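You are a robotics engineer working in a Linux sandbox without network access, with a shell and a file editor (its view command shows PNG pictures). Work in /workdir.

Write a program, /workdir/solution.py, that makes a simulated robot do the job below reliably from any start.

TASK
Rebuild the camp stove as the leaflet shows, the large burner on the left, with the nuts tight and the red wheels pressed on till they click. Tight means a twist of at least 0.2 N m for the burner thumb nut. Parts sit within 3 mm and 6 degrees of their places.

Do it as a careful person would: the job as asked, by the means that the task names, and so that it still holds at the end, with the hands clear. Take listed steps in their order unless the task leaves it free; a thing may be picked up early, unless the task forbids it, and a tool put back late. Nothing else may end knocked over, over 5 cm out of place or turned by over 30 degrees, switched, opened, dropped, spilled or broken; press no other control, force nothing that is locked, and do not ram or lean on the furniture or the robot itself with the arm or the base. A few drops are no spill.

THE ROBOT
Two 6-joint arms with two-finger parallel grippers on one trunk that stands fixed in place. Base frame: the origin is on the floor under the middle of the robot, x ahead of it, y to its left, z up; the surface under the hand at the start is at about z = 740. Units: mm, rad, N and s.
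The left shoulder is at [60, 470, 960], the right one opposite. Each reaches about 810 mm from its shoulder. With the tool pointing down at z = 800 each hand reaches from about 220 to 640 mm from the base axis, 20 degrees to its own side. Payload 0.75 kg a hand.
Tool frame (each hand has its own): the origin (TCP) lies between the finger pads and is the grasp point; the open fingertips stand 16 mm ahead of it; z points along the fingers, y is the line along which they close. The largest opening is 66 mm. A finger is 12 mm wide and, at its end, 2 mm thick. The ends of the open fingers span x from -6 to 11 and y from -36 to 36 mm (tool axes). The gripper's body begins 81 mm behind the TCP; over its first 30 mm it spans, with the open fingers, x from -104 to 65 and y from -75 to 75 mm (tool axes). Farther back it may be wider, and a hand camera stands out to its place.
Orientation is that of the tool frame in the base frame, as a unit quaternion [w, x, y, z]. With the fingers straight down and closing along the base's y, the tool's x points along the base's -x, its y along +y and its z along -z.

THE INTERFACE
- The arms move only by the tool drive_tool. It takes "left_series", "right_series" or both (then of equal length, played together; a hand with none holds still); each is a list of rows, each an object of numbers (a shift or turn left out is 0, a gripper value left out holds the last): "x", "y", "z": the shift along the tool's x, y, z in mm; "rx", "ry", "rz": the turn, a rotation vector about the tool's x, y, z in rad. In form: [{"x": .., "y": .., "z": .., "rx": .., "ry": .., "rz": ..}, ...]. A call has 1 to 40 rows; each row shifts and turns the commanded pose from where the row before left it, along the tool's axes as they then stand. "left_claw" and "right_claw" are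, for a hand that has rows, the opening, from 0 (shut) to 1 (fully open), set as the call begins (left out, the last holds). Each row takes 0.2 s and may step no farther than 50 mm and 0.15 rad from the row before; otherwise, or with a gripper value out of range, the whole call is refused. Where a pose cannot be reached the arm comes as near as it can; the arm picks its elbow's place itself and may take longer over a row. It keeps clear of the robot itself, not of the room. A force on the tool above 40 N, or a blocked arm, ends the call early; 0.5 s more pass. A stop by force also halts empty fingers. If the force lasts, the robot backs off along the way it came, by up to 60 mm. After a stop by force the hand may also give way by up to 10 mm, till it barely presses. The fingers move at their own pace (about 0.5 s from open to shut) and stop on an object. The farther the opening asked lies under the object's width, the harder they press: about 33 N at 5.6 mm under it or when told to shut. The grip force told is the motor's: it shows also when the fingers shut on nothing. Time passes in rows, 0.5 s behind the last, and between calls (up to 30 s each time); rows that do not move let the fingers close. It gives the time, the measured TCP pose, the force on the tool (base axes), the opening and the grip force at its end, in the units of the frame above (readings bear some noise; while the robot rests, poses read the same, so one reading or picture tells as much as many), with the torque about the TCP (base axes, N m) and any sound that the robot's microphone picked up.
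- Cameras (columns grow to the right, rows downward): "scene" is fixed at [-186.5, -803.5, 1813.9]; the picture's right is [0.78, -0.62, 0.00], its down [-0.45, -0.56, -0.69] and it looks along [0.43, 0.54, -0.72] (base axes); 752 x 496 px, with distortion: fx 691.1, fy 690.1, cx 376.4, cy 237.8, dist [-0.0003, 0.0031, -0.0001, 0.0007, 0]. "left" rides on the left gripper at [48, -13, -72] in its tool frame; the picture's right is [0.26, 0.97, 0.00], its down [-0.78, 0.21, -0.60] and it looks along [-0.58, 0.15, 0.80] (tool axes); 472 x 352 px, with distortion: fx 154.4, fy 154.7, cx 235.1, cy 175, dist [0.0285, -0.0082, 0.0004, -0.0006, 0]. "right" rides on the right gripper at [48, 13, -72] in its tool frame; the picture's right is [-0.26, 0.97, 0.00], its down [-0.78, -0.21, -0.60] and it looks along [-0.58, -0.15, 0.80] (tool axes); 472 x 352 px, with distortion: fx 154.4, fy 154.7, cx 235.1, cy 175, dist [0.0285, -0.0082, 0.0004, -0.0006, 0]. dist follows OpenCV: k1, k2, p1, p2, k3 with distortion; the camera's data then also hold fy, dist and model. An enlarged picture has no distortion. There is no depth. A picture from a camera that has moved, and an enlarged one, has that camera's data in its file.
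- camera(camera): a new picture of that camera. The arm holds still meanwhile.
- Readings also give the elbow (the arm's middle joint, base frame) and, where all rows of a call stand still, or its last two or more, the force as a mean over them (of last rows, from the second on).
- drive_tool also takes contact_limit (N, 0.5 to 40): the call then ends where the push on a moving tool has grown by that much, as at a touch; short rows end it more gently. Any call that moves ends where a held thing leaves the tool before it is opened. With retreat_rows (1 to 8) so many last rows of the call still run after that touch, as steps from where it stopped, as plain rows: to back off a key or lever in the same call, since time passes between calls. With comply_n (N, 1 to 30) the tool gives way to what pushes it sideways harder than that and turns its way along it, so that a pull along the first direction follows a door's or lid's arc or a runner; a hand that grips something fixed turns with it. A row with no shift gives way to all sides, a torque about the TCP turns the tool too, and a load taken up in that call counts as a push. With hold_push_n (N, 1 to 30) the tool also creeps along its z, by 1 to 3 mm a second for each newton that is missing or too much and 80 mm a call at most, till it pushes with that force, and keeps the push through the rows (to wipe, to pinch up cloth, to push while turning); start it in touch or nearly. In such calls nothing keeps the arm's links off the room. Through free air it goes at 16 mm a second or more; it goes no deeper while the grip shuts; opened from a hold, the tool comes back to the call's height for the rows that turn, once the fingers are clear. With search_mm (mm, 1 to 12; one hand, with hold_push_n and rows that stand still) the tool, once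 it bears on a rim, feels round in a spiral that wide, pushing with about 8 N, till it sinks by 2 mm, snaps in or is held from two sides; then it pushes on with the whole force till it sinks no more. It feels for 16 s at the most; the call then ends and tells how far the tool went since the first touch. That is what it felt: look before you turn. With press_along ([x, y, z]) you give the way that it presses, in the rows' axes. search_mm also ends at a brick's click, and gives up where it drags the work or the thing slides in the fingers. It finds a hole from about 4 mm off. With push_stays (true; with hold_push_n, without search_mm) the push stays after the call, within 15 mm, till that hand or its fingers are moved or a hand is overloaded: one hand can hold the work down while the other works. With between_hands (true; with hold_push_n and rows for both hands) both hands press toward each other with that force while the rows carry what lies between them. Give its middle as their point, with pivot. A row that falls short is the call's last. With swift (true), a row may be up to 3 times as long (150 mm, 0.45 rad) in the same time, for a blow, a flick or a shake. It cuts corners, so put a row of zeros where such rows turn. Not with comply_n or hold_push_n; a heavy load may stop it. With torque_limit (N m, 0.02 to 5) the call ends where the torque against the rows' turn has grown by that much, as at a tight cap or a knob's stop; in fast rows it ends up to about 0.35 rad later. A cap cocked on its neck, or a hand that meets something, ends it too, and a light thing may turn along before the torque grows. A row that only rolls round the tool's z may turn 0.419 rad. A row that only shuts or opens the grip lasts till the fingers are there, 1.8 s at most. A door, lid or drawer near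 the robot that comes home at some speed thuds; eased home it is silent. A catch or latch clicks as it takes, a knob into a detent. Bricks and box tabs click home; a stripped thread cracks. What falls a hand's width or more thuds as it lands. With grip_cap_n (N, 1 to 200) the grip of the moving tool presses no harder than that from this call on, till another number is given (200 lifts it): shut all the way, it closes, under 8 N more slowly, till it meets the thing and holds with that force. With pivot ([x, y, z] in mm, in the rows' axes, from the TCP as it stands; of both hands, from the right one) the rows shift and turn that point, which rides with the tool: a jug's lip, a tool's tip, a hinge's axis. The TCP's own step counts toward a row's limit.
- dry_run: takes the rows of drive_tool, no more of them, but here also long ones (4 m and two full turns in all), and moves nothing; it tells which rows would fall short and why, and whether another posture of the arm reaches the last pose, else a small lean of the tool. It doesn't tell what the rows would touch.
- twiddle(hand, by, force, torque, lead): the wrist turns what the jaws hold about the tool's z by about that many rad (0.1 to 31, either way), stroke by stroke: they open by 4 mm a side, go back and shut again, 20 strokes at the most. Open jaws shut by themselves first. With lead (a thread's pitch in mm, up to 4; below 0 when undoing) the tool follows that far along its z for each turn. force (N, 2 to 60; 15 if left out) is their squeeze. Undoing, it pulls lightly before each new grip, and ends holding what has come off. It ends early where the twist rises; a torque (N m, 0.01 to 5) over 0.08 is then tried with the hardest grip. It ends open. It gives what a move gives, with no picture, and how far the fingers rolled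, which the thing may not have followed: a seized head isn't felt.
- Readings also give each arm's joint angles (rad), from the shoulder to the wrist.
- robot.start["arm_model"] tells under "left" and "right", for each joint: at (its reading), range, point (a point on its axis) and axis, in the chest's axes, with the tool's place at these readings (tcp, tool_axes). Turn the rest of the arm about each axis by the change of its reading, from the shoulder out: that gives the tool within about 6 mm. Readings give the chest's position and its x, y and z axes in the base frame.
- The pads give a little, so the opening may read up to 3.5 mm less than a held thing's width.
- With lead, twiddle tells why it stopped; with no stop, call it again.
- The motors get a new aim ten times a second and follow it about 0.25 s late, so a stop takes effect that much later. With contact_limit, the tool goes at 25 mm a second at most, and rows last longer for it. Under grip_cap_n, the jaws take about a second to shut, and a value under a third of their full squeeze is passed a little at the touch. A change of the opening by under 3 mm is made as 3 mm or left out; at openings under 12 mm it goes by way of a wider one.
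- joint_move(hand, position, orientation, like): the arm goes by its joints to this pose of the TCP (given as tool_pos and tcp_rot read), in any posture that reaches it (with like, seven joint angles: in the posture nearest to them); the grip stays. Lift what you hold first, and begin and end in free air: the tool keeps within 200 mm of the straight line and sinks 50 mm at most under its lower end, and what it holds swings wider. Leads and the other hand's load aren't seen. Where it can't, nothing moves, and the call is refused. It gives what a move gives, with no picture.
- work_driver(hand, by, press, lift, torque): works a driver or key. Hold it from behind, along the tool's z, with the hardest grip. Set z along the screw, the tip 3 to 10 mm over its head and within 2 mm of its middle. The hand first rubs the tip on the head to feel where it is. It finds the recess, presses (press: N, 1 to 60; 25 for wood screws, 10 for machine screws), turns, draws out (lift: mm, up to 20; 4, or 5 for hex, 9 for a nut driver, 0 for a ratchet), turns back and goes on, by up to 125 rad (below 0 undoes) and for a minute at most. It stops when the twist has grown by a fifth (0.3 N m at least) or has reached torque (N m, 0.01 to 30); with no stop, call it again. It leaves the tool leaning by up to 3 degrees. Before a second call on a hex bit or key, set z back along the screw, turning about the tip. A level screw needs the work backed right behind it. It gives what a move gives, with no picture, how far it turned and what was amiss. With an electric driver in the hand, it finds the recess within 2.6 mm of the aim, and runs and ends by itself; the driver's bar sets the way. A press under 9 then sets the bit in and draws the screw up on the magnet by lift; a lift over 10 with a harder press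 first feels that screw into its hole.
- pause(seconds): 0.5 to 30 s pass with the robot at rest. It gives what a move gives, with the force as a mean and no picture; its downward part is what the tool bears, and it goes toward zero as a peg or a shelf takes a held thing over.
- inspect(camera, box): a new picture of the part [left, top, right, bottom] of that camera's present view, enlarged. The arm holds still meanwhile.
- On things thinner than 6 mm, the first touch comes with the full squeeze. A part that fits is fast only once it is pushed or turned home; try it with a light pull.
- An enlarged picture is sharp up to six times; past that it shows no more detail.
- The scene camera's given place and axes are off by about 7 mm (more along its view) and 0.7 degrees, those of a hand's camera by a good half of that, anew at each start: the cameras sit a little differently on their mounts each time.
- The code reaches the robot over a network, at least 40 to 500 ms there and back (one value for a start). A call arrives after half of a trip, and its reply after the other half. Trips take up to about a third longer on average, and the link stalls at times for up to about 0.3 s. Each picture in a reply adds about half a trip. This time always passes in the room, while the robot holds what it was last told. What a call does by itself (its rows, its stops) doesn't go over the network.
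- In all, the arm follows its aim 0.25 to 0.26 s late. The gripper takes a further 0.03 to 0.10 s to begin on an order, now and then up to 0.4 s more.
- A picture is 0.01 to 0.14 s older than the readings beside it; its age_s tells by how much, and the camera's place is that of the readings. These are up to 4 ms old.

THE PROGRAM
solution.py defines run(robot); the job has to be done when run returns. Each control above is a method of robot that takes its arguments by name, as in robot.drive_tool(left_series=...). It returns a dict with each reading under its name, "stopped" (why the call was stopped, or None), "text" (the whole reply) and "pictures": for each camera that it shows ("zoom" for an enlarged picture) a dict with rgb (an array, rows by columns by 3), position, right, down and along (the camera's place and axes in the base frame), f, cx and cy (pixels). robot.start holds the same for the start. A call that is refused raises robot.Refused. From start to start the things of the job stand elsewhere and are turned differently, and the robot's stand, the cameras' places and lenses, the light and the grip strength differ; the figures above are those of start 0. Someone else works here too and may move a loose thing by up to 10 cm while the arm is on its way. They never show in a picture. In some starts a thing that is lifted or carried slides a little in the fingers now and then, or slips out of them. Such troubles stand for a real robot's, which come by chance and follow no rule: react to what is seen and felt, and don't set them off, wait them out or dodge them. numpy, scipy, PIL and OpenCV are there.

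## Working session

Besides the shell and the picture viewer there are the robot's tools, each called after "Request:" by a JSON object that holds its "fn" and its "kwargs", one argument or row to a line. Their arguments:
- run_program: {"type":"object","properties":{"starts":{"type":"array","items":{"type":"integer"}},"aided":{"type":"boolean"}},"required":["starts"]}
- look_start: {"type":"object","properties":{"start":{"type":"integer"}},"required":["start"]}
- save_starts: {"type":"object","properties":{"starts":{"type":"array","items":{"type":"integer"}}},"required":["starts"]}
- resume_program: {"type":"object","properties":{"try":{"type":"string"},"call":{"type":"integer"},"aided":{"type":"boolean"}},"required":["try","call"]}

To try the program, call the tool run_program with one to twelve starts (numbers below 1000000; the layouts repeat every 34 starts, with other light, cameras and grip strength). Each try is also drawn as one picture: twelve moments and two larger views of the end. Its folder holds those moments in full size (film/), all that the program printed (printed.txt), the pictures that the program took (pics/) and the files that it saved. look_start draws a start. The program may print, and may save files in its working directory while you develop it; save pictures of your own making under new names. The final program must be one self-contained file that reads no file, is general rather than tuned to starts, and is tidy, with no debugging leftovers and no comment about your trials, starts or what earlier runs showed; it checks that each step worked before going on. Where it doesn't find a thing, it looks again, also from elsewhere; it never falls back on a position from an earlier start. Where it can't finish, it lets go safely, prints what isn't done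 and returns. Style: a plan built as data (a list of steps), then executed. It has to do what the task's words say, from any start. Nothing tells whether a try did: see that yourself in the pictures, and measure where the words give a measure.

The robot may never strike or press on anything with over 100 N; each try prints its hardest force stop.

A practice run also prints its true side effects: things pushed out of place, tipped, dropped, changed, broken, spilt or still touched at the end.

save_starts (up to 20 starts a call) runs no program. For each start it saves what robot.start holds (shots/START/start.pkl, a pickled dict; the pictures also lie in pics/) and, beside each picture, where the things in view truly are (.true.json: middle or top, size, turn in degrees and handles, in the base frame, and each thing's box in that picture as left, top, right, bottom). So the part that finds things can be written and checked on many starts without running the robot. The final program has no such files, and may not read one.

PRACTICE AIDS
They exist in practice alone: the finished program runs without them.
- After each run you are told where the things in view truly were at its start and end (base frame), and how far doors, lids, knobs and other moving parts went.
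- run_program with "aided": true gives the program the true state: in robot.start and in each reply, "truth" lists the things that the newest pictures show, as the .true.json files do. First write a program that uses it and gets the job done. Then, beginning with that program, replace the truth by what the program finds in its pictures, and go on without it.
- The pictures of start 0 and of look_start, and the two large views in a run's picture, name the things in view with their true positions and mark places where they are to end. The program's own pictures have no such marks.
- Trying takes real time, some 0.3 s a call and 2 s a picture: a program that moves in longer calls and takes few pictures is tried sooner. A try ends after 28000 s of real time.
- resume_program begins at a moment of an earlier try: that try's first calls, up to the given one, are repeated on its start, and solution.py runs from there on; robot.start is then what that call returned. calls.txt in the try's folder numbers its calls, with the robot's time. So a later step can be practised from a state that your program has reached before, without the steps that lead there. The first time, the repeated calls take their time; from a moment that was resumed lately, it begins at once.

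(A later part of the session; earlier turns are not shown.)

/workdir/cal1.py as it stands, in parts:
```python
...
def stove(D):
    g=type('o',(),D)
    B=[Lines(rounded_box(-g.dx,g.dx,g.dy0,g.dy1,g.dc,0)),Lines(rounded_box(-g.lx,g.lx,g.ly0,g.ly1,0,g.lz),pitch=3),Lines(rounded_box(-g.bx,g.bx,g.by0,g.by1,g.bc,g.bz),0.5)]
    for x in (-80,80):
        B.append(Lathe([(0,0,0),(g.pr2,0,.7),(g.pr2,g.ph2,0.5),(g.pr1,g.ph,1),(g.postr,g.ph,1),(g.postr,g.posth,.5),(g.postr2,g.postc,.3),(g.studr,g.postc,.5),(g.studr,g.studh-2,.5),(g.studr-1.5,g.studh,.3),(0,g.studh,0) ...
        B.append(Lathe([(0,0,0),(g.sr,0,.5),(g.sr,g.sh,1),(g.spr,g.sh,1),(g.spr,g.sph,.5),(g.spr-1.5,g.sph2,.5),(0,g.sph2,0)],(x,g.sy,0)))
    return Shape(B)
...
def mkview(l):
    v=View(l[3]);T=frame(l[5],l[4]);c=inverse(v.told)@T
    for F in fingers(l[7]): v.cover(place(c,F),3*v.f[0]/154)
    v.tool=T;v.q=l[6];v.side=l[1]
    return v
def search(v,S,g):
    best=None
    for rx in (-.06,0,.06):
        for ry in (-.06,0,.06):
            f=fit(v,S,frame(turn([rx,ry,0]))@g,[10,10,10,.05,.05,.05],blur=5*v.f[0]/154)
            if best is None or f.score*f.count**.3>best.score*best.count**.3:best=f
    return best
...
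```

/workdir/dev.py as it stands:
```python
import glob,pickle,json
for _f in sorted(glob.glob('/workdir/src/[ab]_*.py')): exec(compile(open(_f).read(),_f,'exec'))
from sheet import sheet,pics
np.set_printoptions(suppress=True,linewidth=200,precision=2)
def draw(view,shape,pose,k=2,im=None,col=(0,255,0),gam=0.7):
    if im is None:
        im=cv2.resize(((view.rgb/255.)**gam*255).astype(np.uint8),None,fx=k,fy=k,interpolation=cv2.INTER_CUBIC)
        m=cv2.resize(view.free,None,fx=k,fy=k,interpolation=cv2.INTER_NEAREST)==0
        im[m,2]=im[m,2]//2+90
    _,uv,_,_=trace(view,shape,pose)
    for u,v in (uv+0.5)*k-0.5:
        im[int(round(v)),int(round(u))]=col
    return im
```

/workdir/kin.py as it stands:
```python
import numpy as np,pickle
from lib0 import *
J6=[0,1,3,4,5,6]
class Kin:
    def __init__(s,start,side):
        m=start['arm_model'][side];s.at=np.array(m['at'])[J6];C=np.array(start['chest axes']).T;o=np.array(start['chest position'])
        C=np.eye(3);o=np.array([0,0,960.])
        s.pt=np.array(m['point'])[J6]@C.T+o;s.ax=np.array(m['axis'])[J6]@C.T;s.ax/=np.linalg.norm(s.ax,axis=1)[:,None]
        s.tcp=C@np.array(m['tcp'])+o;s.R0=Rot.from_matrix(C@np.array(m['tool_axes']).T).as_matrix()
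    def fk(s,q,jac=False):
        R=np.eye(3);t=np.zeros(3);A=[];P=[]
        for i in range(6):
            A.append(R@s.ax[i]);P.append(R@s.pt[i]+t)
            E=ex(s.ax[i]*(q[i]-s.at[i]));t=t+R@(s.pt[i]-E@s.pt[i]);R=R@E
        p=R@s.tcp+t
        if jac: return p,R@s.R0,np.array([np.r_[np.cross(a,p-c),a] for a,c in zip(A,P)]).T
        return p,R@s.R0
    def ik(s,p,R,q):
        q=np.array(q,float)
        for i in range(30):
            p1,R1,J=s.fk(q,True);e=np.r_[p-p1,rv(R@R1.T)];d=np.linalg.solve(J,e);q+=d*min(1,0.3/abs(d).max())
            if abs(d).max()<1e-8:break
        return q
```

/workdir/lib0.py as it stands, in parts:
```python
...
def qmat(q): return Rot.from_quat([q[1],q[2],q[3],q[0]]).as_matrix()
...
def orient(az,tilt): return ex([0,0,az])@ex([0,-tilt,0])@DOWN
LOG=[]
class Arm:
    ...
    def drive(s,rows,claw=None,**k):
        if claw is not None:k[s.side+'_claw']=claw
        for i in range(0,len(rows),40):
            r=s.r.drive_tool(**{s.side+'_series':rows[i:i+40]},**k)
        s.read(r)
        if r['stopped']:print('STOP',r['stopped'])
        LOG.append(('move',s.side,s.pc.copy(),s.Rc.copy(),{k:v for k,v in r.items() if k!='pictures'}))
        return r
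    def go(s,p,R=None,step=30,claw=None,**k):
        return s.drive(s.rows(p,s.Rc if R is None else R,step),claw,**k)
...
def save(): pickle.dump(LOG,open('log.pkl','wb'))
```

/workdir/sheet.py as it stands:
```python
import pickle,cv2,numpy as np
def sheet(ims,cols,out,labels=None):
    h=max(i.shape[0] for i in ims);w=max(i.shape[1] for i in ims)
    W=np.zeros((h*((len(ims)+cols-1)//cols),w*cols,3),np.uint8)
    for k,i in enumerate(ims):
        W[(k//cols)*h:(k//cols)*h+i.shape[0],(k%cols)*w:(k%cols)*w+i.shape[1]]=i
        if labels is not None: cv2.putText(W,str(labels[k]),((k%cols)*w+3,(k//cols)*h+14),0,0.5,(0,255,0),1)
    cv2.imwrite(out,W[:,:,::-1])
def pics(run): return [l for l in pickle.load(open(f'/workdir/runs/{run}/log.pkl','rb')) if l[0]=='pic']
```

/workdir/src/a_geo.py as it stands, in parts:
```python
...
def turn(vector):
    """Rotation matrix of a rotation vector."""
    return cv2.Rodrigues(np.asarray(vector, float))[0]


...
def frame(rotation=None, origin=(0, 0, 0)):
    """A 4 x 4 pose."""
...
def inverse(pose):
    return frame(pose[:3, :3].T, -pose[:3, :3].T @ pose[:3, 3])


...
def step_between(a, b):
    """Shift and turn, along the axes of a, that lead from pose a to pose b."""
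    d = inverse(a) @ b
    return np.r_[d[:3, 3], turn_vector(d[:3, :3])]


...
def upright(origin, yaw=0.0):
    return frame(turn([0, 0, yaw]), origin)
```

Request:
{"fn": "run_program", "kwargs": {
  "starts": [1,2,3],
  "aided": true
}}

```text
start 1: the program ran to its end; ended at 264 s after 210 calls; force stops 0; side effects: none; picture: runs/007_start1/film.png
truly, at the start (base frame, mm): stove body middle [450.0, -122.0, 792.0], turned 180.0 degrees; large burner dish middle [580.0, 145.0, 754.0], turned -7.0 degrees; large ribbed ring middle [468.0, 102.0, 752.0], turned -155.0 degrees; large plain ring middle [353.0, 201.0, 752.0], turned 86.0 degrees; large ribbed ring middle [426.0, 217.0, 752.0], turned -90.0 degrees; large burner plate middle [284.0, 122.0, 750.0], turned -21.0 degrees; pan support middle [538.0, 277.0, 781.0], turned -90.0 degrees; small burner dish middle [534.0, -381.0, 754.0], turned 26.0 degrees; small ribbed ring middle [422.0, -286.0, 752.0], turned -118.0 degrees; small plain ring middle [293.0, -569.0, 744.0], turned -94.0 degrees; small ribbed ring middle [404.0, -464.0, 752.0], turned 174.0 degrees; small burner plate middle [439.0, -584.0, 744.0], turned -85.0 degrees; pan support middle [573.0, -521.0, 779.0], turned 98.0 degrees; burner thumb nut middle [442.0, 293.0, 754.0], turned -66.0 degrees; gas control wheel middle [304.0, 324.0, 756.0], turned -72.0 degrees; burner thumb nut middle [351.0, -588.0, 746.0], turned 43.0 degrees
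truly, at the end (base frame, mm): stove body middle [450.0, -122.0, 792.0], turned 180.0 degrees; large burner dish middle [580.0, 145.0, 754.0], turned -7.0 degrees; large ribbed ring middle [468.0, 102.0, 752.0], turned -155.0 degrees; large plain ring middle [353.0, 201.0, 752.0], turned 86.0 degrees; large ribbed ring middle [426.0, 217.0, 752.0], turned -90.0 degrees; large burner plate middle [284.0, 122.0, 750.0], turned -21.0 degrees; pan support middle [538.0, 277.0, 781.0], turned -90.0 degrees; small burner dish middle [534.0, -381.0, 754.0], turned 26.0 degrees; small ribbed ring middle [422.0, -286.0, 752.0], turned -118.0 degrees; small plain ring middle [293.0, -569.0, 744.0], turned -94.0 degrees; small ribbed ring middle [404.0, -464.0, 752.0], turned 174.0 degrees; small burner plate middle [439.0, -584.0, 744.0], turned -85.0 degrees; pan support middle [573.0, -521.0, 779.0], turned 98.0 degrees; burner thumb nut middle [442.0, 293.0, 754.0], turned -66.0 degrees; gas control wheel middle [304.0, 324.0, 756.0], turned -72.0 degrees; burner thumb nut middle [351.0, -588.0, 746.0], turned 43.0 degrees

start 2: the program ran to its end; ended at 299 s after 210 calls; force stops 0; side effects: none; picture: runs/007_start2/film.png
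truly, at the start (base frame, mm): stove body middle [463.0, 20.0, 792.0], turned -92.0 degrees; large burner dish middle [606.0, 283.0, 754.0], turned 170.0 degrees; large ribbed ring middle [392.0, 266.0, 752.0], turned 171.0 degrees; large plain ring middle [306.0, 314.0, 751.0], turned -93.0 degrees; large ribbed ring middle [424.0, 360.0, 752.0], turned -176.0 degrees; large burner plate middle [299.0, 215.0, 744.0], turned -96.0 degrees; pan support middle [628.0, 425.0, 779.0], turned -69.0 degrees; small burner dish middle [637.0, -216.0, 751.0], turned -99.0 degrees; small ribbed ring middle [472.0, -223.0, 752.0], turned 159.0 degrees; small plain ring middle [292.0, -102.0, 744.0], turned -18.0 degrees; small ribbed ring middle [442.0, -298.0, 752.0], turned 21.0 degrees; small burner plate middle [536.0, -202.0, 752.0], turned 22.0 degrees; pan support middle [613.0, -357.0, 781.0], turned -35.0 degrees; gas control wheel middle [343.0, 407.0, 756.0], turned -86.0 degrees; burner thumb nut middle [453.0, -429.0, 754.0], turned -11.0 degrees; gas control wheel middle [303.0, -437.0, 748.0], turned 66.0 degrees
truly, at the end (base frame, mm): stove body middle [463.0, 20.0, 792.0], turned -92.0 degrees; large burner dish middle [606.0, 283.0, 754.0], turned 170.0 degrees; large ribbed ring middle [392.0, 266.0, 752.0], turned 171.0 degrees; large plain ring middle [306.0, 314.0, 751.0], turned -93.0 degrees; large ribbed ring middle [424.0, 360.0, 752.0], turned -176.0 degrees; large burner plate middle [299.0, 215.0, 744.0], turned -96.0 degrees; pan support middle [628.0, 425.0, 779.0], turned -69.0 degrees; small burner dish middle [637.0, -216.0, 751.0], turned -99.0 degrees; small ribbed ring middle [472.0, -223.0, 752.0], turned 159.0 degrees; small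 plain ring middle [292.0, -102.0, 744.0], turned -18.0 degrees; small burner plate middle [536.0, -202.0, 752.0], turned 22.0 degrees; pan support middle [613.0, -357.0, 781.0], turned -35.0 degrees; burner thumb nut middle [487.0, 450.0, 754.0], turned 149.0 degrees; gas control wheel middle [343.0, 407.0, 756.0], turned -86.0 degrees; burner thumb nut middle [453.0, -429.0, 754.0], turned -11.0 degrees; gas control wheel middle [303.0, -437.0, 748.0], turned 66.0 degrees

start 3: the program ran to its end; ended at 220 s after 210 calls; force stops 0; side effects: none; picture: runs/007_start3/film.png
truly, at the start (base frame, mm): stove body middle [465.0, -25.0, 792.0], turned -90.0 degrees; large burner dish middle [549.0, 209.0, 754.0], turned -177.0 degrees; large ribbed ring middle [401.0, 187.0, 752.0], turned -67.0 degrees; large plain ring middle [312.0, 183.0, 752.0], turned -22.0 degrees; large ribbed ring middle [425.0, 287.0, 752.0], turned -90.0 degrees; large burner plate middle [298.0, 89.0, 744.0], turned -120.0 degrees; pan support middle [620.0, 352.0, 779.0], turned -79.0 degrees; small burner dish middle [296.0, -10.0, 746.0], turned 96.0 degrees; small ribbed ring middle [377.0, -265.0, 752.0], turned 44.0 degrees; small plain ring middle [294.0, -129.0, 744.0], turned 81.0 degrees; small ribbed ring middle [502.0, -289.0, 752.0], turned 79.0 degrees; small burner plate middle [300.0, -198.0, 749.0], turned 38.0 degrees; pan support middle [590.0, -424.0, 780.0], turned 15.0 degrees; gas control wheel middle [372.0, 430.0, 748.0], turned 135.0 degrees; burner thumb nut middle [461.0, -424.0, 754.0], turned -26.0 degrees; gas control wheel middle [312.0, -492.0, 748.0], turned 129.0 degrees
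truly, at the end (base frame, mm): stove body middle [465.0, -25.0, 792.0], turned -90.0 degrees; large burner dish middle [549.0, 209.0, 754.0], turned -177.0 degrees; large ribbed ring middle [401.0, 187.0, 752.0], turned -67.0 degrees; large plain ring middle [312.0, 183.0, 752.0], turned -22.0 degrees; large ribbed ring middle [425.0, 287.0, 752.0], turned -90.0 degrees; large burner plate middle [298.0, 89.0, 744.0], turned -120.0 degrees; pan support middle [620.0, 352.0, 779.0], turned -79.0 degrees; small burner dish middle [296.0, -10.0, 746.0], turned 96.0 degrees; small ribbed ring middle [377.0, -265.0, 752.0], turned 44.0 degrees; small plain ring middle [294.0, -129.0, 744.0], turned 81.0 degrees; small ribbed ring middle [502.0, -289.0, 752.0], turned 79.0 degrees; small burner plate middle [300.0, -198.0, 749.0], turned 38.0 degrees; pan support middle [590.0, -424.0, 780.0], turned 15.0 degrees; burner thumb nut middle [478.0, 439.0, 746.0], turned 131.0 degrees; gas control wheel middle [372.0, 430.0, 748.0], turned 135.0 degrees; burner thumb nut middle [461.0, -424.0, 754.0], turned -26.0 degrees
```

```bash
cd /workdir; ls runs
```

```text
003_start0
004_start0
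005_start0
006_start0
007_start1
007_start2
007_start3
```

```bash
cd /workdir; cat > cal3.py <<'E'
from cal1 import *
from ba import bundle
D,_=pickle.load(open('/tmp/cal2.pkl','rb'))
S=stove(D)
out={}
for s in (1,2,3):
    L=pickle.load(open(f'runs/007_start{s}/log.pkl','rb'))
    st=[l for l in L if l[0]=='start'][0][1]
    b=[t for t in st['truth'] if t['name']=='stove body'][0]
    W=upright([*b['centre'][:2],787],np.radians(b['yaw']))@frame(None,[0,15,0])
    rows=[];prev=None
    for l in L:
        if l[0]=='move': prev=(prev[1] if prev else None,l)
        if l[0]!='pic':continue
        v=mkview(l);f=search(v,S,inverse(v.told)@W)
        f=fit(v,S,f.pose,[10,10,10,.1,.1,.1],2)
        e=step_between(v.told,W@inverse(f.pose))
        rows.append(dict(side=l[1],told=v.told,tool=v.tool,q=l[6],pose=f.pose,cov=f.cov,score=f.score,n=f.count,qprev=np.array(prev[0][4][l[1]+'_joint angles']),cmd=frame(prev[1][3],prev[1][2])))
        if len(rows)%6==0: print(s,l[1],round(f.score,2),f.count,e[:3],np.degrees(e[3:]))
    out[s]=(st,W,rows)
pickle.dump(out,open('/tmp/cal3.pkl','wb'))
E
time python3 cal3.py
```

```text
1 left 0.67 1212 [ 4.24 -5.73  4.14] [ 2.92 -0.1   3.68]
1 left 0.69 719 [-0.76 -2.15  4.66] [-3.81  0.21  3.13]
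1 left 0.67 870 [-8.49  3.97  0.78] [-0.12  2.3   6.45]
1 left 0.71 1291 [ 4.97 -1.72  2.67] [2.95 2.13 2.43]
1 left 0.63 1273 [-4.9   5.29  7.76] [4.18 1.02 5.12]
1 right 0.72 1069 [ 2.53 -2.23  3.91] [-2.73 -1.44  0.81]
1 right 0.67 1157 [ 2.49 -1.17  2.23] [-1.82 -2.36 -0.51]
1 right 0.65 1146 [ 2.95 -5.2  -3.56] [0.85 1.54 2.93]
1 right 0.78 1092 [ 3.36 -0.01  6.59] [-2.29 -1.91 -0.03]
1 right 0.74 1139 [ 6.78 -0.28  6.91] [-2.57 -0.43  1.25]
1 right 0.73 997 [ 0.42 -4.48 -2.71] [1.61 0.94 2.59]
2 left 0.8 1033 [-0.31  3.81  4.24] [-2.62 -0.53  4.4 ]
2 left 0.69 867 [-0.73  8.9   6.36] [-0.42 -2.05  4.92]
2 left 0.7 1316 [3.57 1.68 5.8 ] [ 1.09 -2.63  4.76]
2 left 0.69 1017 [ 2.61 -0.28  1.01] [-3.28 -1.43  2.82]
2 left 0.67 530 [ 2.44  4.74 10.25] [ 3.61 -2.02  4.35]
2 right 0.72 1235 [-5.49  3.    3.72] [ 0.88  2.73 -5.46]
2 right 0.78 920 [-5.32  2.24  3.63] [ 0.74  2.62 -5.26]
2 right 0.72 989 [-4.3   0.72  3.72] [ 0.22  3.32 -5.95]
2 right 0.69 1219 [-5.91  4.87  4.39] [ 1.94  4.1  -4.49]
2 right 0.76 1158 [-3.84  1.5   2.57] [-0.82  2.39 -5.71]
2 right 0.73 1098 [-6.35  2.88  3.94] [ 0.64  3.58 -5.59]
3 left 0.67 1064 [-2.31  0.69 -2.06] [ 0.49  1.38 -0.43]
3 left 0.73 1058 [-2.34 -0.36 -3.13] [-0.41  1.64 -0.48]
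3 left 0.69 1339 [-4.17  2.39 -3.67] [-0.14  1.87 -0.36]
3 left 0.71 1354 [-1.5  -0.04 -4.01] [ 0.98  1.01 -0.9 ]
3 left 0.72 1271 [-0.85  1.   -5.02] [ 0.98  1.49 -0.99]
3 right 0.78 1062 [ 1.23  0.23 -4.04] [ 0.05  0.13 -1.61]
3 right 0.73 1482 [ 2.01 -3.36 -6.29] [-1.48  1.2  -1.27]
3 right 0.71 978 [ 0.42 -2.27 -5.42] [ 0.69  0.54 -1.66]
3 right 0.68 1104 [ 1.33 -0.41 -5.9 ] [-0.59  1.5  -1.69]
3 right 0.71 1056 [ 1.21 -2.21 -4.16] [-1.    0.84 -1.59]
3 right 0.68 1004 [ 1.78 -6.87 -6.39] [-1.87  1.74 -0.95]
real	3m2.399s
user	3m0.334s
sys	0m2.192s
```

```bash
cd /workdir; cat > cal4.py <<'E'
from dev import *
from kin import Kin,J6
out=pickle.load(open('/tmp/cal3.pkl','rb'))
def feats(K,r):
    q=r['q'][J6];p,R,J=K.fk(q,True)
    # twists in camera frame at camera origin
    C=r['told'];Rc=C[:3,:3];pc=C[:3,3]
    def tw(v,w,at): return np.r_[Rc.T@(v+np.cross(w,pc-at)),Rc.T@w]
    Jc=np.stack([tw(J[:3,i],J[3:,i],p) for i in range(6)],1)
    wrist=p-200*R[:,2]
    # gravity torque proxies
    com=p-110*R[:,2]
    tau=np.array([ (J[:3,i]+np.cross(J[3:,i],com-p))[2] for i in range(6)])/np.array([1,500,300,100,100,100])
    qc=K.ik(r['cmd'][:3,3],r['cmd'][:3,:3],q)
    F={}
    F['off']=Jc
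    F['cam']=np.eye(6)
    F['base']=np.stack([tw(np.eye(3)[i],np.zeros(3),p) for i in range(3)]+[tw(np.zeros(3),np.eye(3)[i],K.pt[1]) for i in range(3)],1)
    F['grav']=(Jc*tau)[:,1:5]
    F['gsign']=(Jc*np.tanh(tau/0.05))[:,3:5]
    F['dir']=Jc*np.tanh((q-r['qprev'][J6])/0.004)
    F['lag']=Jc*(qc-q)*100
    F['gain']=Jc*(q-[0,0.4,1.4,0,1,0])
    F['sin']=np.c_[Jc*np.sin(q),Jc*np.cos(q)]
    F['sin2']=np.c_[Jc*np.sin(2*q),Jc*np.cos(2*q)]
    # geometric: each link frame
    Rl=np.eye(3);G=[];t=np.zeros(3)
    for i in range(5):
        E=turn(K.ax[i]*(q[i]-K.at[i]));t=t+Rl@(K.pt[i]-E@K.pt[i]);Rl=Rl@E
        at=Rl@K.pt[i+1]+t
        G+= [tw(Rl[:,k],np.zeros(3),p)*100 for k in range(3)]+[tw(np.zeros(3),Rl[:,k],at) for k in range(3)]
    F['geo']=np.stack(G,1)
    return F
PR=dict(off=.05,cam=np.array([4,4,4,.01,.01,.01]),base=np.array([3,3,3,.01,.01,.01]),grav=.03,gsign=.02,dir=.02,lag=.01,gain=.03,sin=.02,sin2=.01,geo=.01)
def solve(data,keys,show=False):
    A=[];y=[];w=np.r_[[1/.7]*3,[1/.003]*3]
    for F,e in data: A.append(np.hstack([F[k] for k in keys])*w[:,None]);y.append(e*w)
    A=np.array(A);y=np.array(y);pr=np.concatenate([np.ones(data[0][0][k].shape[1])*PR[k] for k in keys])
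    def ls(idx):
        ww=np.ones(len(idx))
        for it in range(5):
            AA=(A[idx]*ww[:,None,None]).reshape(-1,len(pr));x=np.linalg.solve(AA.T@AA+np.diag(1/pr**2),AA.T@(y[idx]*ww[:,None]).ravel())
            r=np.linalg.norm(A[idx]@x-y[idx],axis=1);ww=1/np.sqrt(1+(r/(2*np.median(r)))**2)
        return x
    n=len(A);res=np.array([(A[i]@ls(np.delete(np.arange(n),i))-y[i])/w for i in range(n)])
    x=ls(np.arange(n));o={};i=0
    for k in keys: m=data[0][0][k].shape[1];o[k]=x[i:i+m];i+=m
    return np.median(np.linalg.norm(res[:,:3],axis=1)),np.degrees(np.median(np.linalg.norm(res[:,3:],axis=1))),o,res
if __name__=='__main__':
    DD={}
    for s,(st,W,rows) in out.items():
        for side in ('left','right'):
            K=Kin(st,side)
            DD[s,side]=[(feats(K,r),step_between(r['told'],W@inverse(r['pose']))) for r in rows if r['side']==side and r['score']>.55]
    base=['off','cam','base']
    for keys in [['off','cam'],base]+[base+[k] for k in ['grav','gsign','dir','lag','gain','sin','sin2','geo']]+[base+['grav','dir'],base+['grav','dir','gain'],base+['grav','dir','geo'],base+['grav','gsign','dir','sin'],base+['grav','gsign','dir','sin','geo','gain']]:
        print(keys[3:],[ '%.2f/%.2f'%solve(d,keys)[:2] for d in DD.values()])
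    for k,d in DD.items():
        o=solve(d,base+['grav','gsign','dir'])[2];print(k,len(d))
        for kk,v in o.items(): print('   ',kk,np.r_[v[:3],v[3:]*1000] if kk in('cam','base') else v*1000)
E
time python3 cal4.py
```

```text
[] ['4.99/0.90', '2.38/0.29', '1.34/0.25', '1.69/0.20', '1.54/0.24', '1.61/0.32']
[] ['4.30/0.88', '1.00/0.14', '1.24/0.16', '0.96/0.15', '1.29/0.22', '1.40/0.25']
['grav'] ['4.40/0.87', '1.00/0.17', '1.29/0.18', '0.94/0.15', '1.24/0.23', '1.50/0.22']
['gsign'] ['4.25/0.91', '1.01/0.15', '1.23/0.16', '0.97/0.15', '1.30/0.23', '1.28/0.25']
['dir'] ['4.56/0.81', '1.03/0.15', '1.20/0.17', '0.91/0.15', '1.37/0.22', '1.40/0.27']
['lag'] ['4.05/0.89', '1.08/0.16', '1.19/0.17', '0.97/0.15', '1.30/0.22', '1.54/0.27']
['gain'] ['4.26/0.83', '0.98/0.16', '1.16/0.19', '0.93/0.16', '1.32/0.23', '1.41/0.23']
['sin'] ['4.45/0.85', '1.01/0.16', '1.21/0.19', '0.92/0.16', '1.28/0.24', '1.29/0.24']
['sin2'] ['4.39/0.86', '1.02/0.15', '1.24/0.19', '0.93/0.16', '1.32/0.23', '1.30/0.23']
['geo'] ['3.93/0.98', '0.92/0.15', '1.22/0.17', '1.01/0.13', '1.26/0.22', '1.38/0.29']
['grav', 'dir'] ['4.67/0.80', '1.06/0.16', '1.21/0.18', '0.90/0.15', '1.25/0.23', '1.44/0.26']
['grav', 'dir', 'gain'] ['4.46/0.78', '0.96/0.18', '1.21/0.19', '0.88/0.17', '1.30/0.24', '1.33/0.22']
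['grav', 'dir', 'geo'] ['4.25/0.76', '0.94/0.15', '1.23/0.18', '0.92/0.16', '1.38/0.22', '1.40/0.20']
['grav', 'gsign', 'dir', 'sin'] ['4.86/0.82', '1.00/0.15', '1.15/0.19', '0.91/0.18', '1.22/0.24', '1.06/0.24']
['grav', 'gsign', 'dir', 'sin', 'geo', 'gain'] ['4.20/0.77', '0.90/0.15', '1.20/0.23', '0.93/0.17', '1.21/0.25', '1.21/0.20']
(1, 'left') 33
    off [ 22.22   7.61   9.18 -65.51  28.03   7.92]
    cam [ 3.21  1.97 -1.54  7.41  0.97 -0.68]
    base [ 3.15 -1.41  7.32 40.84  0.85 -0.89]
    grav [  3.34  35.43  27.45 -17.15]
    gsign [-0.57  3.07]
    dir [-1.27  0.4  -0.55 -1.06  1.38 -0.98]
(1, 'right') 34
    off [ -5.59  -4.05  -8.96  16.67 -42.13  12.05]
    cam [-0.59 -0.05  1.87  2.17  2.85  2.69]
    base [-8.25 -0.16 -2.96 -3.15  1.96 -0.22]
    grav [ 1.37 -6.96  7.13  5.07]
    gsign [0.78 2.02]
    dir [-0.35 -0.05 -0.47 -0.96 -0.39 -0.56]
(2, 'left') 34
    off [ 23.89 -10.47 -13.92 -64.97   7.59 -20.35]
    cam [ 2.98  3.41  3.64 -0.09  1.01  0.7 ]
    base [ 1.07 -0.71 -0.01 12.43  9.51 -0.96]
    grav [-3.54 -2.13  4.15  3.87]
    gsign [ 0.27 -0.51]
    dir [ 0.02 -0.79 -0.57  0.42 -0.29  0.43]
(2, 'right') 34
    off [  2.51  -5.88  13.15 -27.95   8.45 -90.77]
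    cam [-1.45  1.76  1.7  -6.73  5.89 -0.  ]
    base [ 0.47  4.9   0.75 -5.5   6.46  0.1 ]
    grav [ 0.74  9.54 -0.47 -0.61]
    gsign [ 0.33 -1.46]
    dir [-0.23 -0.5  -0.29 -0.08  0.02 -0.7 ]
(3, 'left') 34
    off [  2.4   -4.1  -28.01 -11.14  19.53  31.77]
    cam [-0.15 -0.57 -4.81  0.52  2.   -0.36]
    base [ 1.66 -1.54  2.04 10.34  7.57 -0.1 ]
    grav [  0.29 -16.87   3.71   5.83]
    gsign [-0.91 -1.47]
    dir [-0.14 -0.33 -0.3   0.34 -0.78  0.16]
(3, 'right') 34
    off [  3.78  11.89  -4.9  -16.41 -13.19 -16.03]
    cam [ 0.6  -0.48 -6.54 -2.42  8.54  4.96]
    base [ -3.24  -1.11   2.97 -10.8    1.2    0.15]
    grav [ 6.9   1.65  7.92 -2.1 ]
    gsign [0.69 2.66]
    dir [-0.48  0.25  0.42  1.89 -0.16  0.04]
real	0m2.084s
user	0m2.410s
sys	0m0.065s
```

```bash
cd /workdir; cat > cal5.py <<'E'
from cal4 import *
for s,side in [(1,'left'),(3,'right')]:
    st,W,rows=out[s];K=Kin(st,side);rows=[r for r in rows if r['side']==side and r['score']>.55]
    d=[(feats(K,r),step_between(r['told'],W@inverse(r['pose']))) for r in rows]
    _,_,o,res=solve(d,['off','cam','base'])
    for r,e,(F,_) in list(zip(rows,res,d))[:34 if s==1 else 16]:
        j=np.linalg.solve(F['off'],e)*1000
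        print(round(r['score'],2),r['n'],r['q'][J6],e[:3].round(1),np.degrees(e[3:]).round(1),j.round(0))
E
python3 cal5.py
```

```text
0.65 1315 [ 0.95  0.44  1.18  0.22  1.26 -0.73] [ 2.3  2.4 -0.7] [ 0.3 -0.5 -0.4] [ -6.  11. -24.   9.  23.  -5.]
0.61 1289 [ 1.01  0.29  1.75 -0.33  0.47  0.48] [ 1.4 -2.3 -1.4] [-0.7 -0.1 -0.4] [ -0.  -8.  22. -20. -26.  24.]
0.59 809 [ 0.77  0.19  2.08  0.09  0.21 -0.1 ] [-0.9  2.2  1.8] [ 0.1  0.2 -0. ] [  1.   3. -12. -22.  11.  25.]
0.66 809 [ 1.2   0.51  1.32 -0.04  1.01  0.08] [ 1.3 -4.8 -1.8] [-0.9 -0.4 -0.4] [ -1. -22.  46.   5. -42.  -2.]
0.66 1171 [ 0.84  0.59  1.22  0.53  1.18 -1.4 ] [-0.   4.6  2.1] [ 1.2 -0.1 -0.1] [ 11.  13. -35. -26.  25.  30.]
0.67 1212 [ 0.96  0.68  0.96  0.34  0.96 -0.61] [-3.3  2.5  2.7] [1.3 0.2 0.3] [ 10.  22. -49. -29.  40.  30.]
0.64 1137 [ 1.06  0.2   1.51 -0.21  1.07  0.56] [1.4 1.4 1.5] [ 0.3 -0.2 -0.3] [ -9.   2.  -3.  13.  -1. -13.]
0.6 1100 [ 0.46  0.22  1.79  0.77  1.04 -1.65] [ 2.7  2.3 -0.2] [ 0.4 -0.1  0.5] [  0.   5. -15. -13.   5.   6.]
0.58 1116 [ 0.9  -0.13  2.13  0.5   0.57 -0.77] [-0.5 -4.5 -1.9] [-0.9 -0.   0.2] [  1. -11.  27.  23. -29. -25.]
0.65 949 [ 1.04  0.26  1.66 -0.42  0.98  1.1 ] [-2.7  4.1  0. ] [0.3 0.3 0.6] [ -2.  10. -29.  10.  28. -18.]
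0.73 624 [ 0.93  0.57  1.08 -0.    1.51  1.11] [-2.8  1.7 -1.4] [-0.4  0.8  0.6] [  3.  19. -41. -10.  36.   3.]
0.69 719 [ 1.22  0.31  1.52 -0.29  1.19  1.24] [-1.8  1.1 -1.1] [0.  0.4 0.5] [  2.   9. -19.   1.  21.  -5.]
0.6 722 [ 0.64  0.47  1.06  0.26  1.45 -1.05] [ 0.4 -7.2 -1.2] [-1.   0.   0.2] [-11. -25.  57.  14. -42. -22.]
0.64 1237 [ 0.7   0.46  1.21  0.23  1.1  -0.59] [-0.6 -0.3  1.3] [0.  0.  0.1] [ 3.  3. -2. -3. -2.  2.]
0.67 945 [ 0.54  0.69  0.78  0.16  1.36 -0.43] [-0.1 -2.  -2.1] [-0.5  0.2  0.2] [ -0. -25.  45.  -2. -30.  -4.]
0.63 1099 [ 0.68  0.58  1.27  0.57  1.25 -1.59] [-0.1  6.8  1.3] [ 1.7  0.1 -0.1] [ 14.   7. -34. -35.  22.  40.]
0.66 992 [ 0.92  0.48  1.49  0.19  0.65 -0.33] [-1.1 -0.7 -0.4] [-0.3  0.2  0.2] [  4.  -3.   7. -10.  -9.  11.]
0.67 870 [ 0.85  0.46  1.29 -0.15  0.99  0.36] [ 6.5 -2.8  3. ] [-0.2 -0.9 -1.2] [-18. -12.  37.  28. -44. -22.]
0.66 1201 [ 1.16  0.42  1.35 -0.45  0.96  0.84] [-2.2  3.2  1.4] [0.9 0.1 0.5] [ -3.  16. -36.  20.  30. -27.]
0.73 1006 [ 0.99  0.57  0.93 -0.06  1.65  1.19] [-2.6  1.  -0.5] [-0.3  0.5  0.5] [  1.  21. -40.  -6.  31.  -1.]
0.71 752 [ 1.15  0.89  0.8  -0.57  1.25  1.24] [ 0.4 -0.2 -0.7] [0.1 0.1 0.6] [ 1.  4. -9.  2. 12. -9.]
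0.61 769 [ 0.72  0.49  1.01  0.1   1.59 -1.19] [-10.7 -10.1   4. ] [-1.3  1.5  0.8] [   5.  -76.  154.   -0. -116.    1.]
0.64 965 [ 1.26  0.26  1.39 -0.21  1.31  0.86] [ -3.6 -10.2  -1.1] [-1.2  0.5 -0.1] [ 25.  -1.  24. -29. -21.  43.]
0.71 1291 [ 1.12  0.75  0.67  0.07  1.6  -0.62] [-2.9  6.2  4.5] [1.6 0.2 0.2] [  13.   66. -122.  -15.   79.   17.]
0.6 733 [ 0.63  0.08  1.65  0.22  1.16 -0.69] [15.3 -2.5  2.6] [-0.5 -1.7 -0.7] [-46.  23. -12.  48.   4. -73.]
0.67 946 [ 0.92  0.21  1.44  0.17  1.19 -0.53] [ 2.9 -3.1 -1.5] [-0.6 -0.4 -0.3] [-12. -11.  22.  18. -17. -19.]
0.64 1194 [ 1.25  0.38  1.25 -0.14  1.17  0.39] [-1.1  4.   2.2] [ 1.1 -0.   0. ] [ -7.  22. -42.  17.  34. -16.]
0.64 853 [ 1.07  0.22  1.46  0.13  1.27 -0.6 ] [ 1.2 -0.1 -3.1] [-0.3 -0.5 -0.3] [ -8.  -8.   5.  13.   2. -12.]
0.66 977 [ 0.6   0.33  1.43  0.43  1.09 -0.99] [-1.8 -0.9 -0.2] [-0.2  0.3  0.5] [  5.  -9.  15.  -5. -16.   1.]
0.63 1273 [ 0.71  0.5   1.12  0.28  0.96 -0.49] [ 3.7 -4.8 -1.5] [-0.8 -0.6 -0.5] [-11. -15.  43.  32. -34. -32.]
0.64 1001 [ 1.34  0.07  2.09 -0.78  0.89  1.66] [ 1.9 -2.2  0.1] [-0.2 -0.1 -0.7] [  2.  -4.  16. -16. -15.  26.]
0.65 907 [ 1.17  0.14  1.82 -0.47  0.98  1.25] [ 3.6 -2.1  1.2] [-0.1 -0.4 -0.9] [ -4. -12.  28.  -5. -30.  13.]
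0.62 481 [ 1.    0.03  1.66  0.07  1.37 -0.82] [-3.5  8.1 -1.8] [ 0.8  0.1 -0.3] [ 16.  11. -35.  -8.  35.  25.]
0.79 1297 [ 0.84  0.58  0.88 -0.1   1.63  1.15] [ 1.  -0.3 -0.5] [-0.2 -0.2 -0.2] [  3.   8. -16.  -5.  12.   1.]
0.78 1062 [ 0.93  0.36  1.33  0.04  1.4  -0.74] [-0.7  0.2  0.5] [0.1 0.2 0.1] [-2.  4. -5.  3.  4. -2.]
0.65 832 [ 1.37  0.14  1.98 -0.62  0.98  1.6 ] [ 0.6  0.6 -1.9] [-0.1  0.1  0. ] [ 5. -2. -3.  1.  5.  1.]
0.68 1139 [ 0.22  0.38  1.36  0.56  1.02 -1.06] [-0.9  1.6 -0.2] [ 0.3  0.1 -0.1] [ -0.   4. -11.  -7.  10.   4.]
0.66 1076 [ 0.48 -0.05  1.84  0.24  1.23 -1.12] [  4.2 -10.8   0.3] [-1.5 -0.6 -0.7] [ -7. -33.  65.  13. -59. -23.]
0.66 839 [ 0.91 -0.02  2.09 -0.27  0.94  1.09] [ 0.4  0.  -1.2] [-0.2  0.   0. ] [ 4. -2. -1. -4.  3.  6.]
0.7 1146 [ 1.15  0.69  0.95 -0.3   1.36  1.1 ] [-0.1 -1.7 -0.9] [-0.1 -0.1 -0.1] [ 4. -1.  5. -4. -1.  6.]
0.73 1482 [ 0.82  0.08  1.63 -0.2   1.17  0.65] [0.1 1.9 0.3] [ 0.1  0.  -0. ] [-3.  3. -8.  3.  6. -6.]
0.73 1094 [ 0.41  0.69  0.85  0.11  1.4  -0.52] [-1.3 -0.3 -0.1] [0.2 0.1 0. ] [-3.  3. -5.  1.  6. -3.]
0.72 947 [ 0.82  0.45  1.59 -0.22  0.46  0.3 ] [-0.3 -0.1 -0.2] [-0.1 -0.1  0. ] [-0. -1.  2. -3. -1.  4.]
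0.65 1409 [ 1.05 -0.05  1.84 -0.1   0.95  0.21] [ 0.4 -0.8  0.7] [-0.2 -0.1  0.1] [ 1.  1.  3. -2. -6.  4.]
0.79 1036 [ 0.68  0.61  0.98  0.07  1.4  -0.52] [-0.2  0.7  0.2] [0.3 0.1 0.1] [ -0.   7. -12.   0.  11.   1.]
0.74 1335 [ 0.46  0.41  1.17  0.09  1.32 -0.34] [-1.4  1.2  0.9] [0.4 0.1 0.1] [ -3.  10. -16.   2.  13.  -2.]
0.71 978 [ 0.63  0.34  1.59  0.7   0.99 -1.42] [-0.5  0.4  0.2] [0.1 0.1 0.2] [-1.  3. -6. -1.  6.  4.]
0.64 1270 [ 0.75 -0.1   2.    0.25  0.9  -0.63] [ 0.7 -5.5 -0.5] [-1.  -0.1 -0.2] [  0. -14.  30.   7. -33. -10.]
0.72 940 [ 1.23  0.5   1.15 -0.05  1.36  0.23] [ 0.5 -1.7  0.6] [-0.  -0.1 -0.1] [ 2. -1.  7. -2. -5.  3.]
```

```bash
cd /workdir; cat > cal6.py <<'E'
from dev import *
from kin import Kin,J6,qmat
np.set_printoptions(precision=1)
import os
if not os.path.exists('/tmp/mv.pkl'):
  M={}
  for s in (1,2,3):
    L=pickle.load(open(f'runs/007_start{s}/log.pkl','rb'))
    st=[l for l in L if l[0]=='start'][0][1]
    for side in ('left','right'):
        K=Kin(st,side);rows=[];qco=K.at;qo=K.at
        for l in L:
            if l[0]=='move' and l[1]==side:
                r=l[4];q=np.array(r[side+'_joint angles'])[J6];qc=K.ik(l[2],l[3],q);p,R,J=K.fk(q,True)
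                tau=J.T@np.r_[np.array(r[side+'_wrist_force'])/1000,r[side+'_torque']]
                com=p-110*R[:,2];g=np.array([(J[:3,i]+np.cross(J[3:,i],com-p))[2] for i in range(6)])/1000
                rows.append((q,qc,q-qo,qc-qco,tau,g));qo=q;qco=qc
        M[s,side]=np.array(rows)
  pickle.dump(M,open('/tmp/mv.pkl','wb'))
M=pickle.load(open('/tmp/mv.pkl','rb'))
W=np.full((6*300,6*300,3),255,np.uint8)
for a,(k,m) in enumerate(M.items()):
    print(k)
    for j in range(6):
        e=(m[:,0,j]-m[:,1,j])*1000;dq=m[:,2,j];tau=m[:,4,j];g=m[:,5,j]
        A=np.c_[tau,np.ones(len(e)),g];x=np.linalg.lstsq(A,e,rcond=None)[0]
        mv=(abs(dq)>0.006)&(abs(dq)<0.15);sg=np.sign(dq)
        B=np.c_[np.ones(len(e)),sg,g,sg*abs(g)][mv];y=np.linalg.lstsq(B[:,:4 if j in(1,2) else 2],e[mv],rcond=None)[0]
        print('  ',j,'mrad/Nm,off,g',x,'res %.1f'%np.std(e-A@x),'| off,dir,g,dir*g',y,'res %.1f'%np.std(e[mv]-B[:,:len(y)]@y),'tau dir %.2f'%np.mean((tau*sg)[mv]),'g %.2f..%.2f'%(g.min(),g.max()))
E
python3 cal6.py
```

```text
(1, 'left')
   0 mrad/Nm,off,g [ 1.6 -3.2  0. ] res 4.9 | off,dir,g,dir*g [-3.1 -1.9] res 4.9 tau dir -0.04 g 0.00..0.00
   1 mrad/Nm,off,g [-8.6  4.7  2.3] res 15.5 | off,dir,g,dir*g [-36.4 -21.1 -73.5  11.5] res 13.3 tau dir 0.19 g -0.59..-0.24
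   2 mrad/Nm,off,g [ 3.5 24.  62.6] res 5.4 | off,dir,g,dir*g [ 17.  -15.   36.5  12.3] res 6.1 tau dir -3.42 g -0.35..-0.27
   3 mrad/Nm,off,g [  5.    4.2 106.8] res 7.8 | off,dir,g,dir*g [ 6.1 -0.6] res 9.4 tau dir 0.01 g -0.05..0.05
   4 mrad/Nm,off,g [  -1.2   -3.8 -168.5] res 6.6 | off,dir,g,dir*g [-0.5 -3.8] res 5.6 tau dir 0.70 g -0.05..0.01
   5 mrad/Nm,off,g [     -46.6      -10.4 -4111388.5] res 7.7 | off,dir,g,dir*g [-5.6 -3.9] res 8.4 tau dir 0.01 g -0.00..0.00
(1, 'right')
   0 mrad/Nm,off,g [1.3 3.2 0. ] res 4.8 | off,dir,g,dir*g [ 3.7 -3.5] res 3.3 tau dir -0.11 g 0.00..0.00
   1 mrad/Nm,off,g [ 0.1 24.9 41.7] res 14.1 | off,dir,g,dir*g [  9.9 -17.5  17.4  28.2] res 8.5 tau dir 0.20 g -0.57..-0.23
   2 mrad/Nm,off,g [ 3.4 26.2 90. ] res 5.8 | off,dir,g,dir*g [13.9 -5.4 37.6 -9.5] res 6.5 tau dir -2.40 g -0.33..-0.25
   3 mrad/Nm,off,g [ -0.  -10.9  41.7] res 6.0 | off,dir,g,dir*g [-11.4   1.6] res 3.9 tau dir 0.06 g -0.04..0.05
   4 mrad/Nm,off,g [  -0.7   -0.8 -130. ] res 7.4 | off,dir,g,dir*g [ 0.3 -4.7] res 6.3 tau dir 0.40 g -0.03..0.01
   5 mrad/Nm,off,g [    21.5      5.9 -17891.7] res 6.8 | off,dir,g,dir*g [ 5.4 -1.2] res 5.2 tau dir -0.00 g -0.00..0.00
(2, 'left')
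   0 mrad/Nm,off,g [ 1.8 -3.3  0. ] res 4.4 | off,dir,g,dir*g [-3.3 -3.1] res 3.0 tau dir -0.17 g 0.00..0.00
   1 mrad/Nm,off,g [-3.5 24.4 43.1] res 16.1 | off,dir,g,dir*g [-17.1 -65.1 -42.6 116. ] res 11.5 tau dir 0.05 g -0.59..-0.24
   2 mrad/Nm,off,g [ 3.9 15.8 51.9] res 7.3 | off,dir,g,dir*g [   6.1 -139.4   16.7  420. ] res 7.3 tau dir -2.13 g -0.33..-0.28
   3 mrad/Nm,off,g [  6.    5.9 180.3] res 6.8 | off,dir,g,dir*g [ 6.4 -1.2] res 8.3 tau dir 0.05 g -0.05..0.05
   4 mrad/Nm,off,g [  -1.8   -5.9 -159.1] res 6.8 | off,dir,g,dir*g [-2.  -2.7] res 6.7 tau dir 0.33 g -0.05..0.00
   5 mrad/Nm,off,g [    -36.7       1.2 -153033.6] res 6.6 | off,dir,g,dir*g [-0.5 -4.4] res 5.6 tau dir 0.01 g -0.00..0.00
(2, 'right')
   0 mrad/Nm,off,g [-0.4 -0.1  0. ] res 3.7 | off,dir,g,dir*g [-0.9 -1.9] res 2.9 tau dir 0.04 g 0.00..0.00
   1 mrad/Nm,off,g [-10.2   0.2 -17.3] res 14.6 | off,dir,g,dir*g [-10.4 -17.5 -25.7  11.1] res 9.6 tau dir 0.30 g -0.56..-0.24
   2 mrad/Nm,off,g [ 3.1 28.8 88.6] res 6.0 | off,dir,g,dir*g [  65.6   29.   205.2 -116.1] res 5.3 tau dir -2.72 g -0.34..-0.29
   3 mrad/Nm,off,g [  1.5  -1.2 118.3] res 6.8 | off,dir,g,dir*g [0.  2.6] res 5.9 tau dir 0.02 g -0.05..0.05
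   4 mrad/Nm,off,g [  -0.8   -8.8 -257.1] res 7.0 | off,dir,g,dir*g [-2.5 -2.1] res 6.3 tau dir 0.98 g -0.05..0.00
   5 mrad/Nm,off,g [    98.6     -2.3 -74776. ] res 7.6 | off,dir,g,dir*g [-0.7 -2.5] res 7.1 tau dir -0.00 g -0.00..-0.00
(3, 'left')
   0 mrad/Nm,off,g [ 0.9 -0.4  0. ] res 4.3 | off,dir,g,dir*g [-1.  -2.2] res 4.2 tau dir -0.13 g 0.00..0.00
   1 mrad/Nm,off,g [-6.  19.6 28.6] res 15.5 | off,dir,g,dir*g [-10.8 -33.5 -21.1  49.6] res 11.9 tau dir -0.01 g -0.59..-0.24
   2 mrad/Nm,off,g [2.9 1.5 1.9] res 5.7 | off,dir,g,dir*g [ 12.1 -25.7  35.7  54.8] res 6.3 tau dir -2.24 g -0.33..-0.29
   3 mrad/Nm,off,g [ 6.1  1.2 61.5] res 6.6 | off,dir,g,dir*g [ 1.7 -0.4] res 7.1 tau dir 0.06 g -0.05..0.04
   4 mrad/Nm,off,g [-1.   1.   6.6] res 5.1 | off,dir,g,dir*g [ 1.  -2.1] res 4.0 tau dir 0.51 g -0.04..0.00
   5 mrad/Nm,off,g [    -29.6      -4.2 -295692.7] res 7.2 | off,dir,g,dir*g [-0.8 -1.7] res 6.6 tau dir 0.00 g -0.00..0.00
(3, 'right')
   0 mrad/Nm,off,g [2.1 0.6 0. ] res 4.2 | off,dir,g,dir*g [ 1.5 -2. ] res 2.9 tau dir -0.29 g 0.00..0.00
   1 mrad/Nm,off,g [-1.5  8.  14.9] res 15.5 | off,dir,g,dir*g [-14.6 -15.2 -32.5   8. ] res 9.0 tau dir 0.33 g -0.56..-0.23
   2 mrad/Nm,off,g [   3.3  -29.1 -105.6] res 6.0 | off,dir,g,dir*g [ -7.6   5.4 -37.7 -39.7] res 6.1 tau dir -2.34 g -0.33..-0.27
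   3 mrad/Nm,off,g [ 1.8 -9.  50.8] res 7.2 | off,dir,g,dir*g [-8.5 -1.6] res 6.6 tau dir 0.03 g -0.04..0.05
   4 mrad/Nm,off,g [ -0.9  -2.3 -76.8] res 6.9 | off,dir,g,dir*g [-0.8 -4.5] res 5.7 tau dir 0.67 g -0.05..0.00
   5 mrad/Nm,off,g [     10.2       0.8 -111819. ] res 7.8 | off,dir,g,dir*g [ 3.3 -1.4] res 5.4 tau dir 0.01 g -0.00..-0.00
```

```bash
cd /workdir; cat > exp.py <<'E'
def run(robot):
    LOG.append(('start',{k:v for k,v in robot.start.items() if k!='pictures'}))
    a=Arm(robot,'left');K=Kin(robot.start,'left')
    amp=np.array([.5,2,1.2,.7,.7,.7])*1e-3
    for p,t in (([450,146,900],0.0),([560,50,880],0.6),([330,400,860],0.0)):
        az=np.arctan2(p[1]-470,p[0]-60)
        a.go(p,orient(az,t));q0=K.ik(a.pc,a.Rc,a.q[J6])
        seq=[0,0,0]+list(range(2,22,2))+[20,20]+list(range(18,-22,-2))+[-20,-20]+list(range(-18,2,2))+[20,20,-20,-20,20,-20,0,0]
        for s in seq:
            a.go(*K.fk(q0+amp*s*np.array([1,1,-1,1,1,1])))
        a.drive([{}]*20)
    save()
E
cat lib0.py <(grep -v import kin.py) exp.py > solution.py
```

```text
(no output)
```

Request:
{"fn": "run_program", "kwargs": {
  "starts": [3]
}}

```text
start 3: the program ran to its end; ended at 151 s after 171 calls; force stops 0; side effects: none; picture: runs/008_start3/film.png
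truly, at the start (base frame, mm): stove body middle [465.0, -25.0, 792.0], turned -90.0 degrees; large burner dish middle [549.0, 209.0, 754.0], turned -177.0 degrees; large ribbed ring middle [401.0, 187.0, 752.0], turned -67.0 degrees; large plain ring middle [312.0, 183.0, 752.0], turned -22.0 degrees; large ribbed ring middle [425.0, 287.0, 752.0], turned -90.0 degrees; large burner plate middle [298.0, 89.0, 744.0], turned -120.0 degrees; pan support middle [620.0, 352.0, 779.0], turned -79.0 degrees; small burner dish middle [296.0, -10.0, 746.0], turned 96.0 degrees; small ribbed ring middle [377.0, -265.0, 752.0], turned 44.0 degrees; small plain ring middle [294.0, -129.0, 744.0], turned 81.0 degrees; small ribbed ring middle [502.0, -289.0, 752.0], turned 79.0 degrees; small burner plate middle [300.0, -198.0, 749.0], turned 38.0 degrees; pan support middle [590.0, -424.0, 780.0], turned 15.0 degrees; gas control wheel middle [372.0, 430.0, 748.0], turned 135.0 degrees; burner thumb nut middle [461.0, -424.0, 754.0], turned -26.0 degrees; gas control wheel middle [312.0, -492.0, 748.0], turned 129.0 degrees
truly, at the end (base frame, mm): stove body middle [465.0, -25.0, 792.0], turned -90.0 degrees; large burner dish middle [549.0, 209.0, 754.0], turned -177.0 degrees; large ribbed ring middle [401.0, 187.0, 752.0], turned -67.0 degrees; large plain ring middle [312.0, 183.0, 752.0], turned -22.0 degrees; large ribbed ring middle [425.0, 287.0, 752.0], turned -90.0 degrees; large burner plate middle [298.0, 89.0, 744.0], turned -120.0 degrees; pan support middle [620.0, 352.0, 779.0], turned -79.0 degrees; small burner dish middle [296.0, -10.0, 746.0], turned 96.0 degrees; small ribbed ring middle [377.0, -265.0, 752.0], turned 44.0 degrees; small plain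 ring middle [294.0, -129.0, 744.0], turned 81.0 degrees; small ribbed ring middle [502.0, -289.0, 752.0], turned 79.0 degrees; small burner plate middle [300.0, -198.0, 749.0], turned 38.0 degrees; pan support middle [590.0, -424.0, 780.0], turned 15.0 degrees; burner thumb nut middle [478.0, 439.0, 746.0], turned 131.0 degrees; gas control wheel middle [372.0, 430.0, 748.0], turned 135.0 degrees; burner thumb nut middle [461.0, -424.0, 754.0], turned -26.0 degrees
```

```bash
cd /workdir; python3 -c "import matplotlib; print(matplotlib.__version__)"; cat > cal7.py <<'E'
from dev import *
from kin import Kin,J6,qmat
L=pickle.load(open('runs/008_start3/log.pkl','rb'));st=L[0][1];K=Kin(st,'left');rows=[]
for l in L[1:]:
    r=l[4];q=np.array(r['left_joint angles'])[J6];qc=K.ik(l[2],l[3],q);q=K.ik(np.array(r['left_tool_pos']),qmat(r['left_tcp_rot']),q);rows.append((q,qc))
m=np.array(rows);n=len(m)//3
W=np.full((3*330,6*310,3),255,np.uint8)
for k in range(3):
    mm=m[k*n:(k+1)*n]
    for j in range(6):
        x=(mm[:,1,j]-mm[0,1,j])*1000;y=(mm[:,0,j]-mm[0,1,j])*1000;s=2.5 if j==1 else 4 if j==2 else 7
        P=np.c_[j*310+155+x*s,k*330+165-y*s].astype(np.int32)
        for g in range(-60,61,10):
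            if abs(g*s)<155:
                cv2.line(W,(int(j*310+155+g*s),k*330+10),(int(j*310+155+g*s),k*330+320),(200,200,200) if g else (0,0,0));cv2.line(W,(j*310,int(k*330+165+g*s)),(j*310+300,int(k*330+165+g*s)),(200,200,200) if g else (0,0,0))
        cv2.polylines(W,[P[:48]],False,(255,0,0),1);cv2.polylines(W,[P[47:]],False,(0,180,255),1)
        for i,p in enumerate(P): cv2.circle(W,tuple(map(int,p)),2,(255,0,0) if i<48 else (0,0,255),-1)
cv2.imwrite('/tmp/a.png',W)
E
python3 cal7.py
```

```text
Traceback (most recent call last):
  File "<string>", line 1, in <module>
    import matplotlib; print(matplotlib.__version__)
    ^^^^^^^^^^^^^^^^^
ModuleNotFoundError: No module named 'matplotlib'
```

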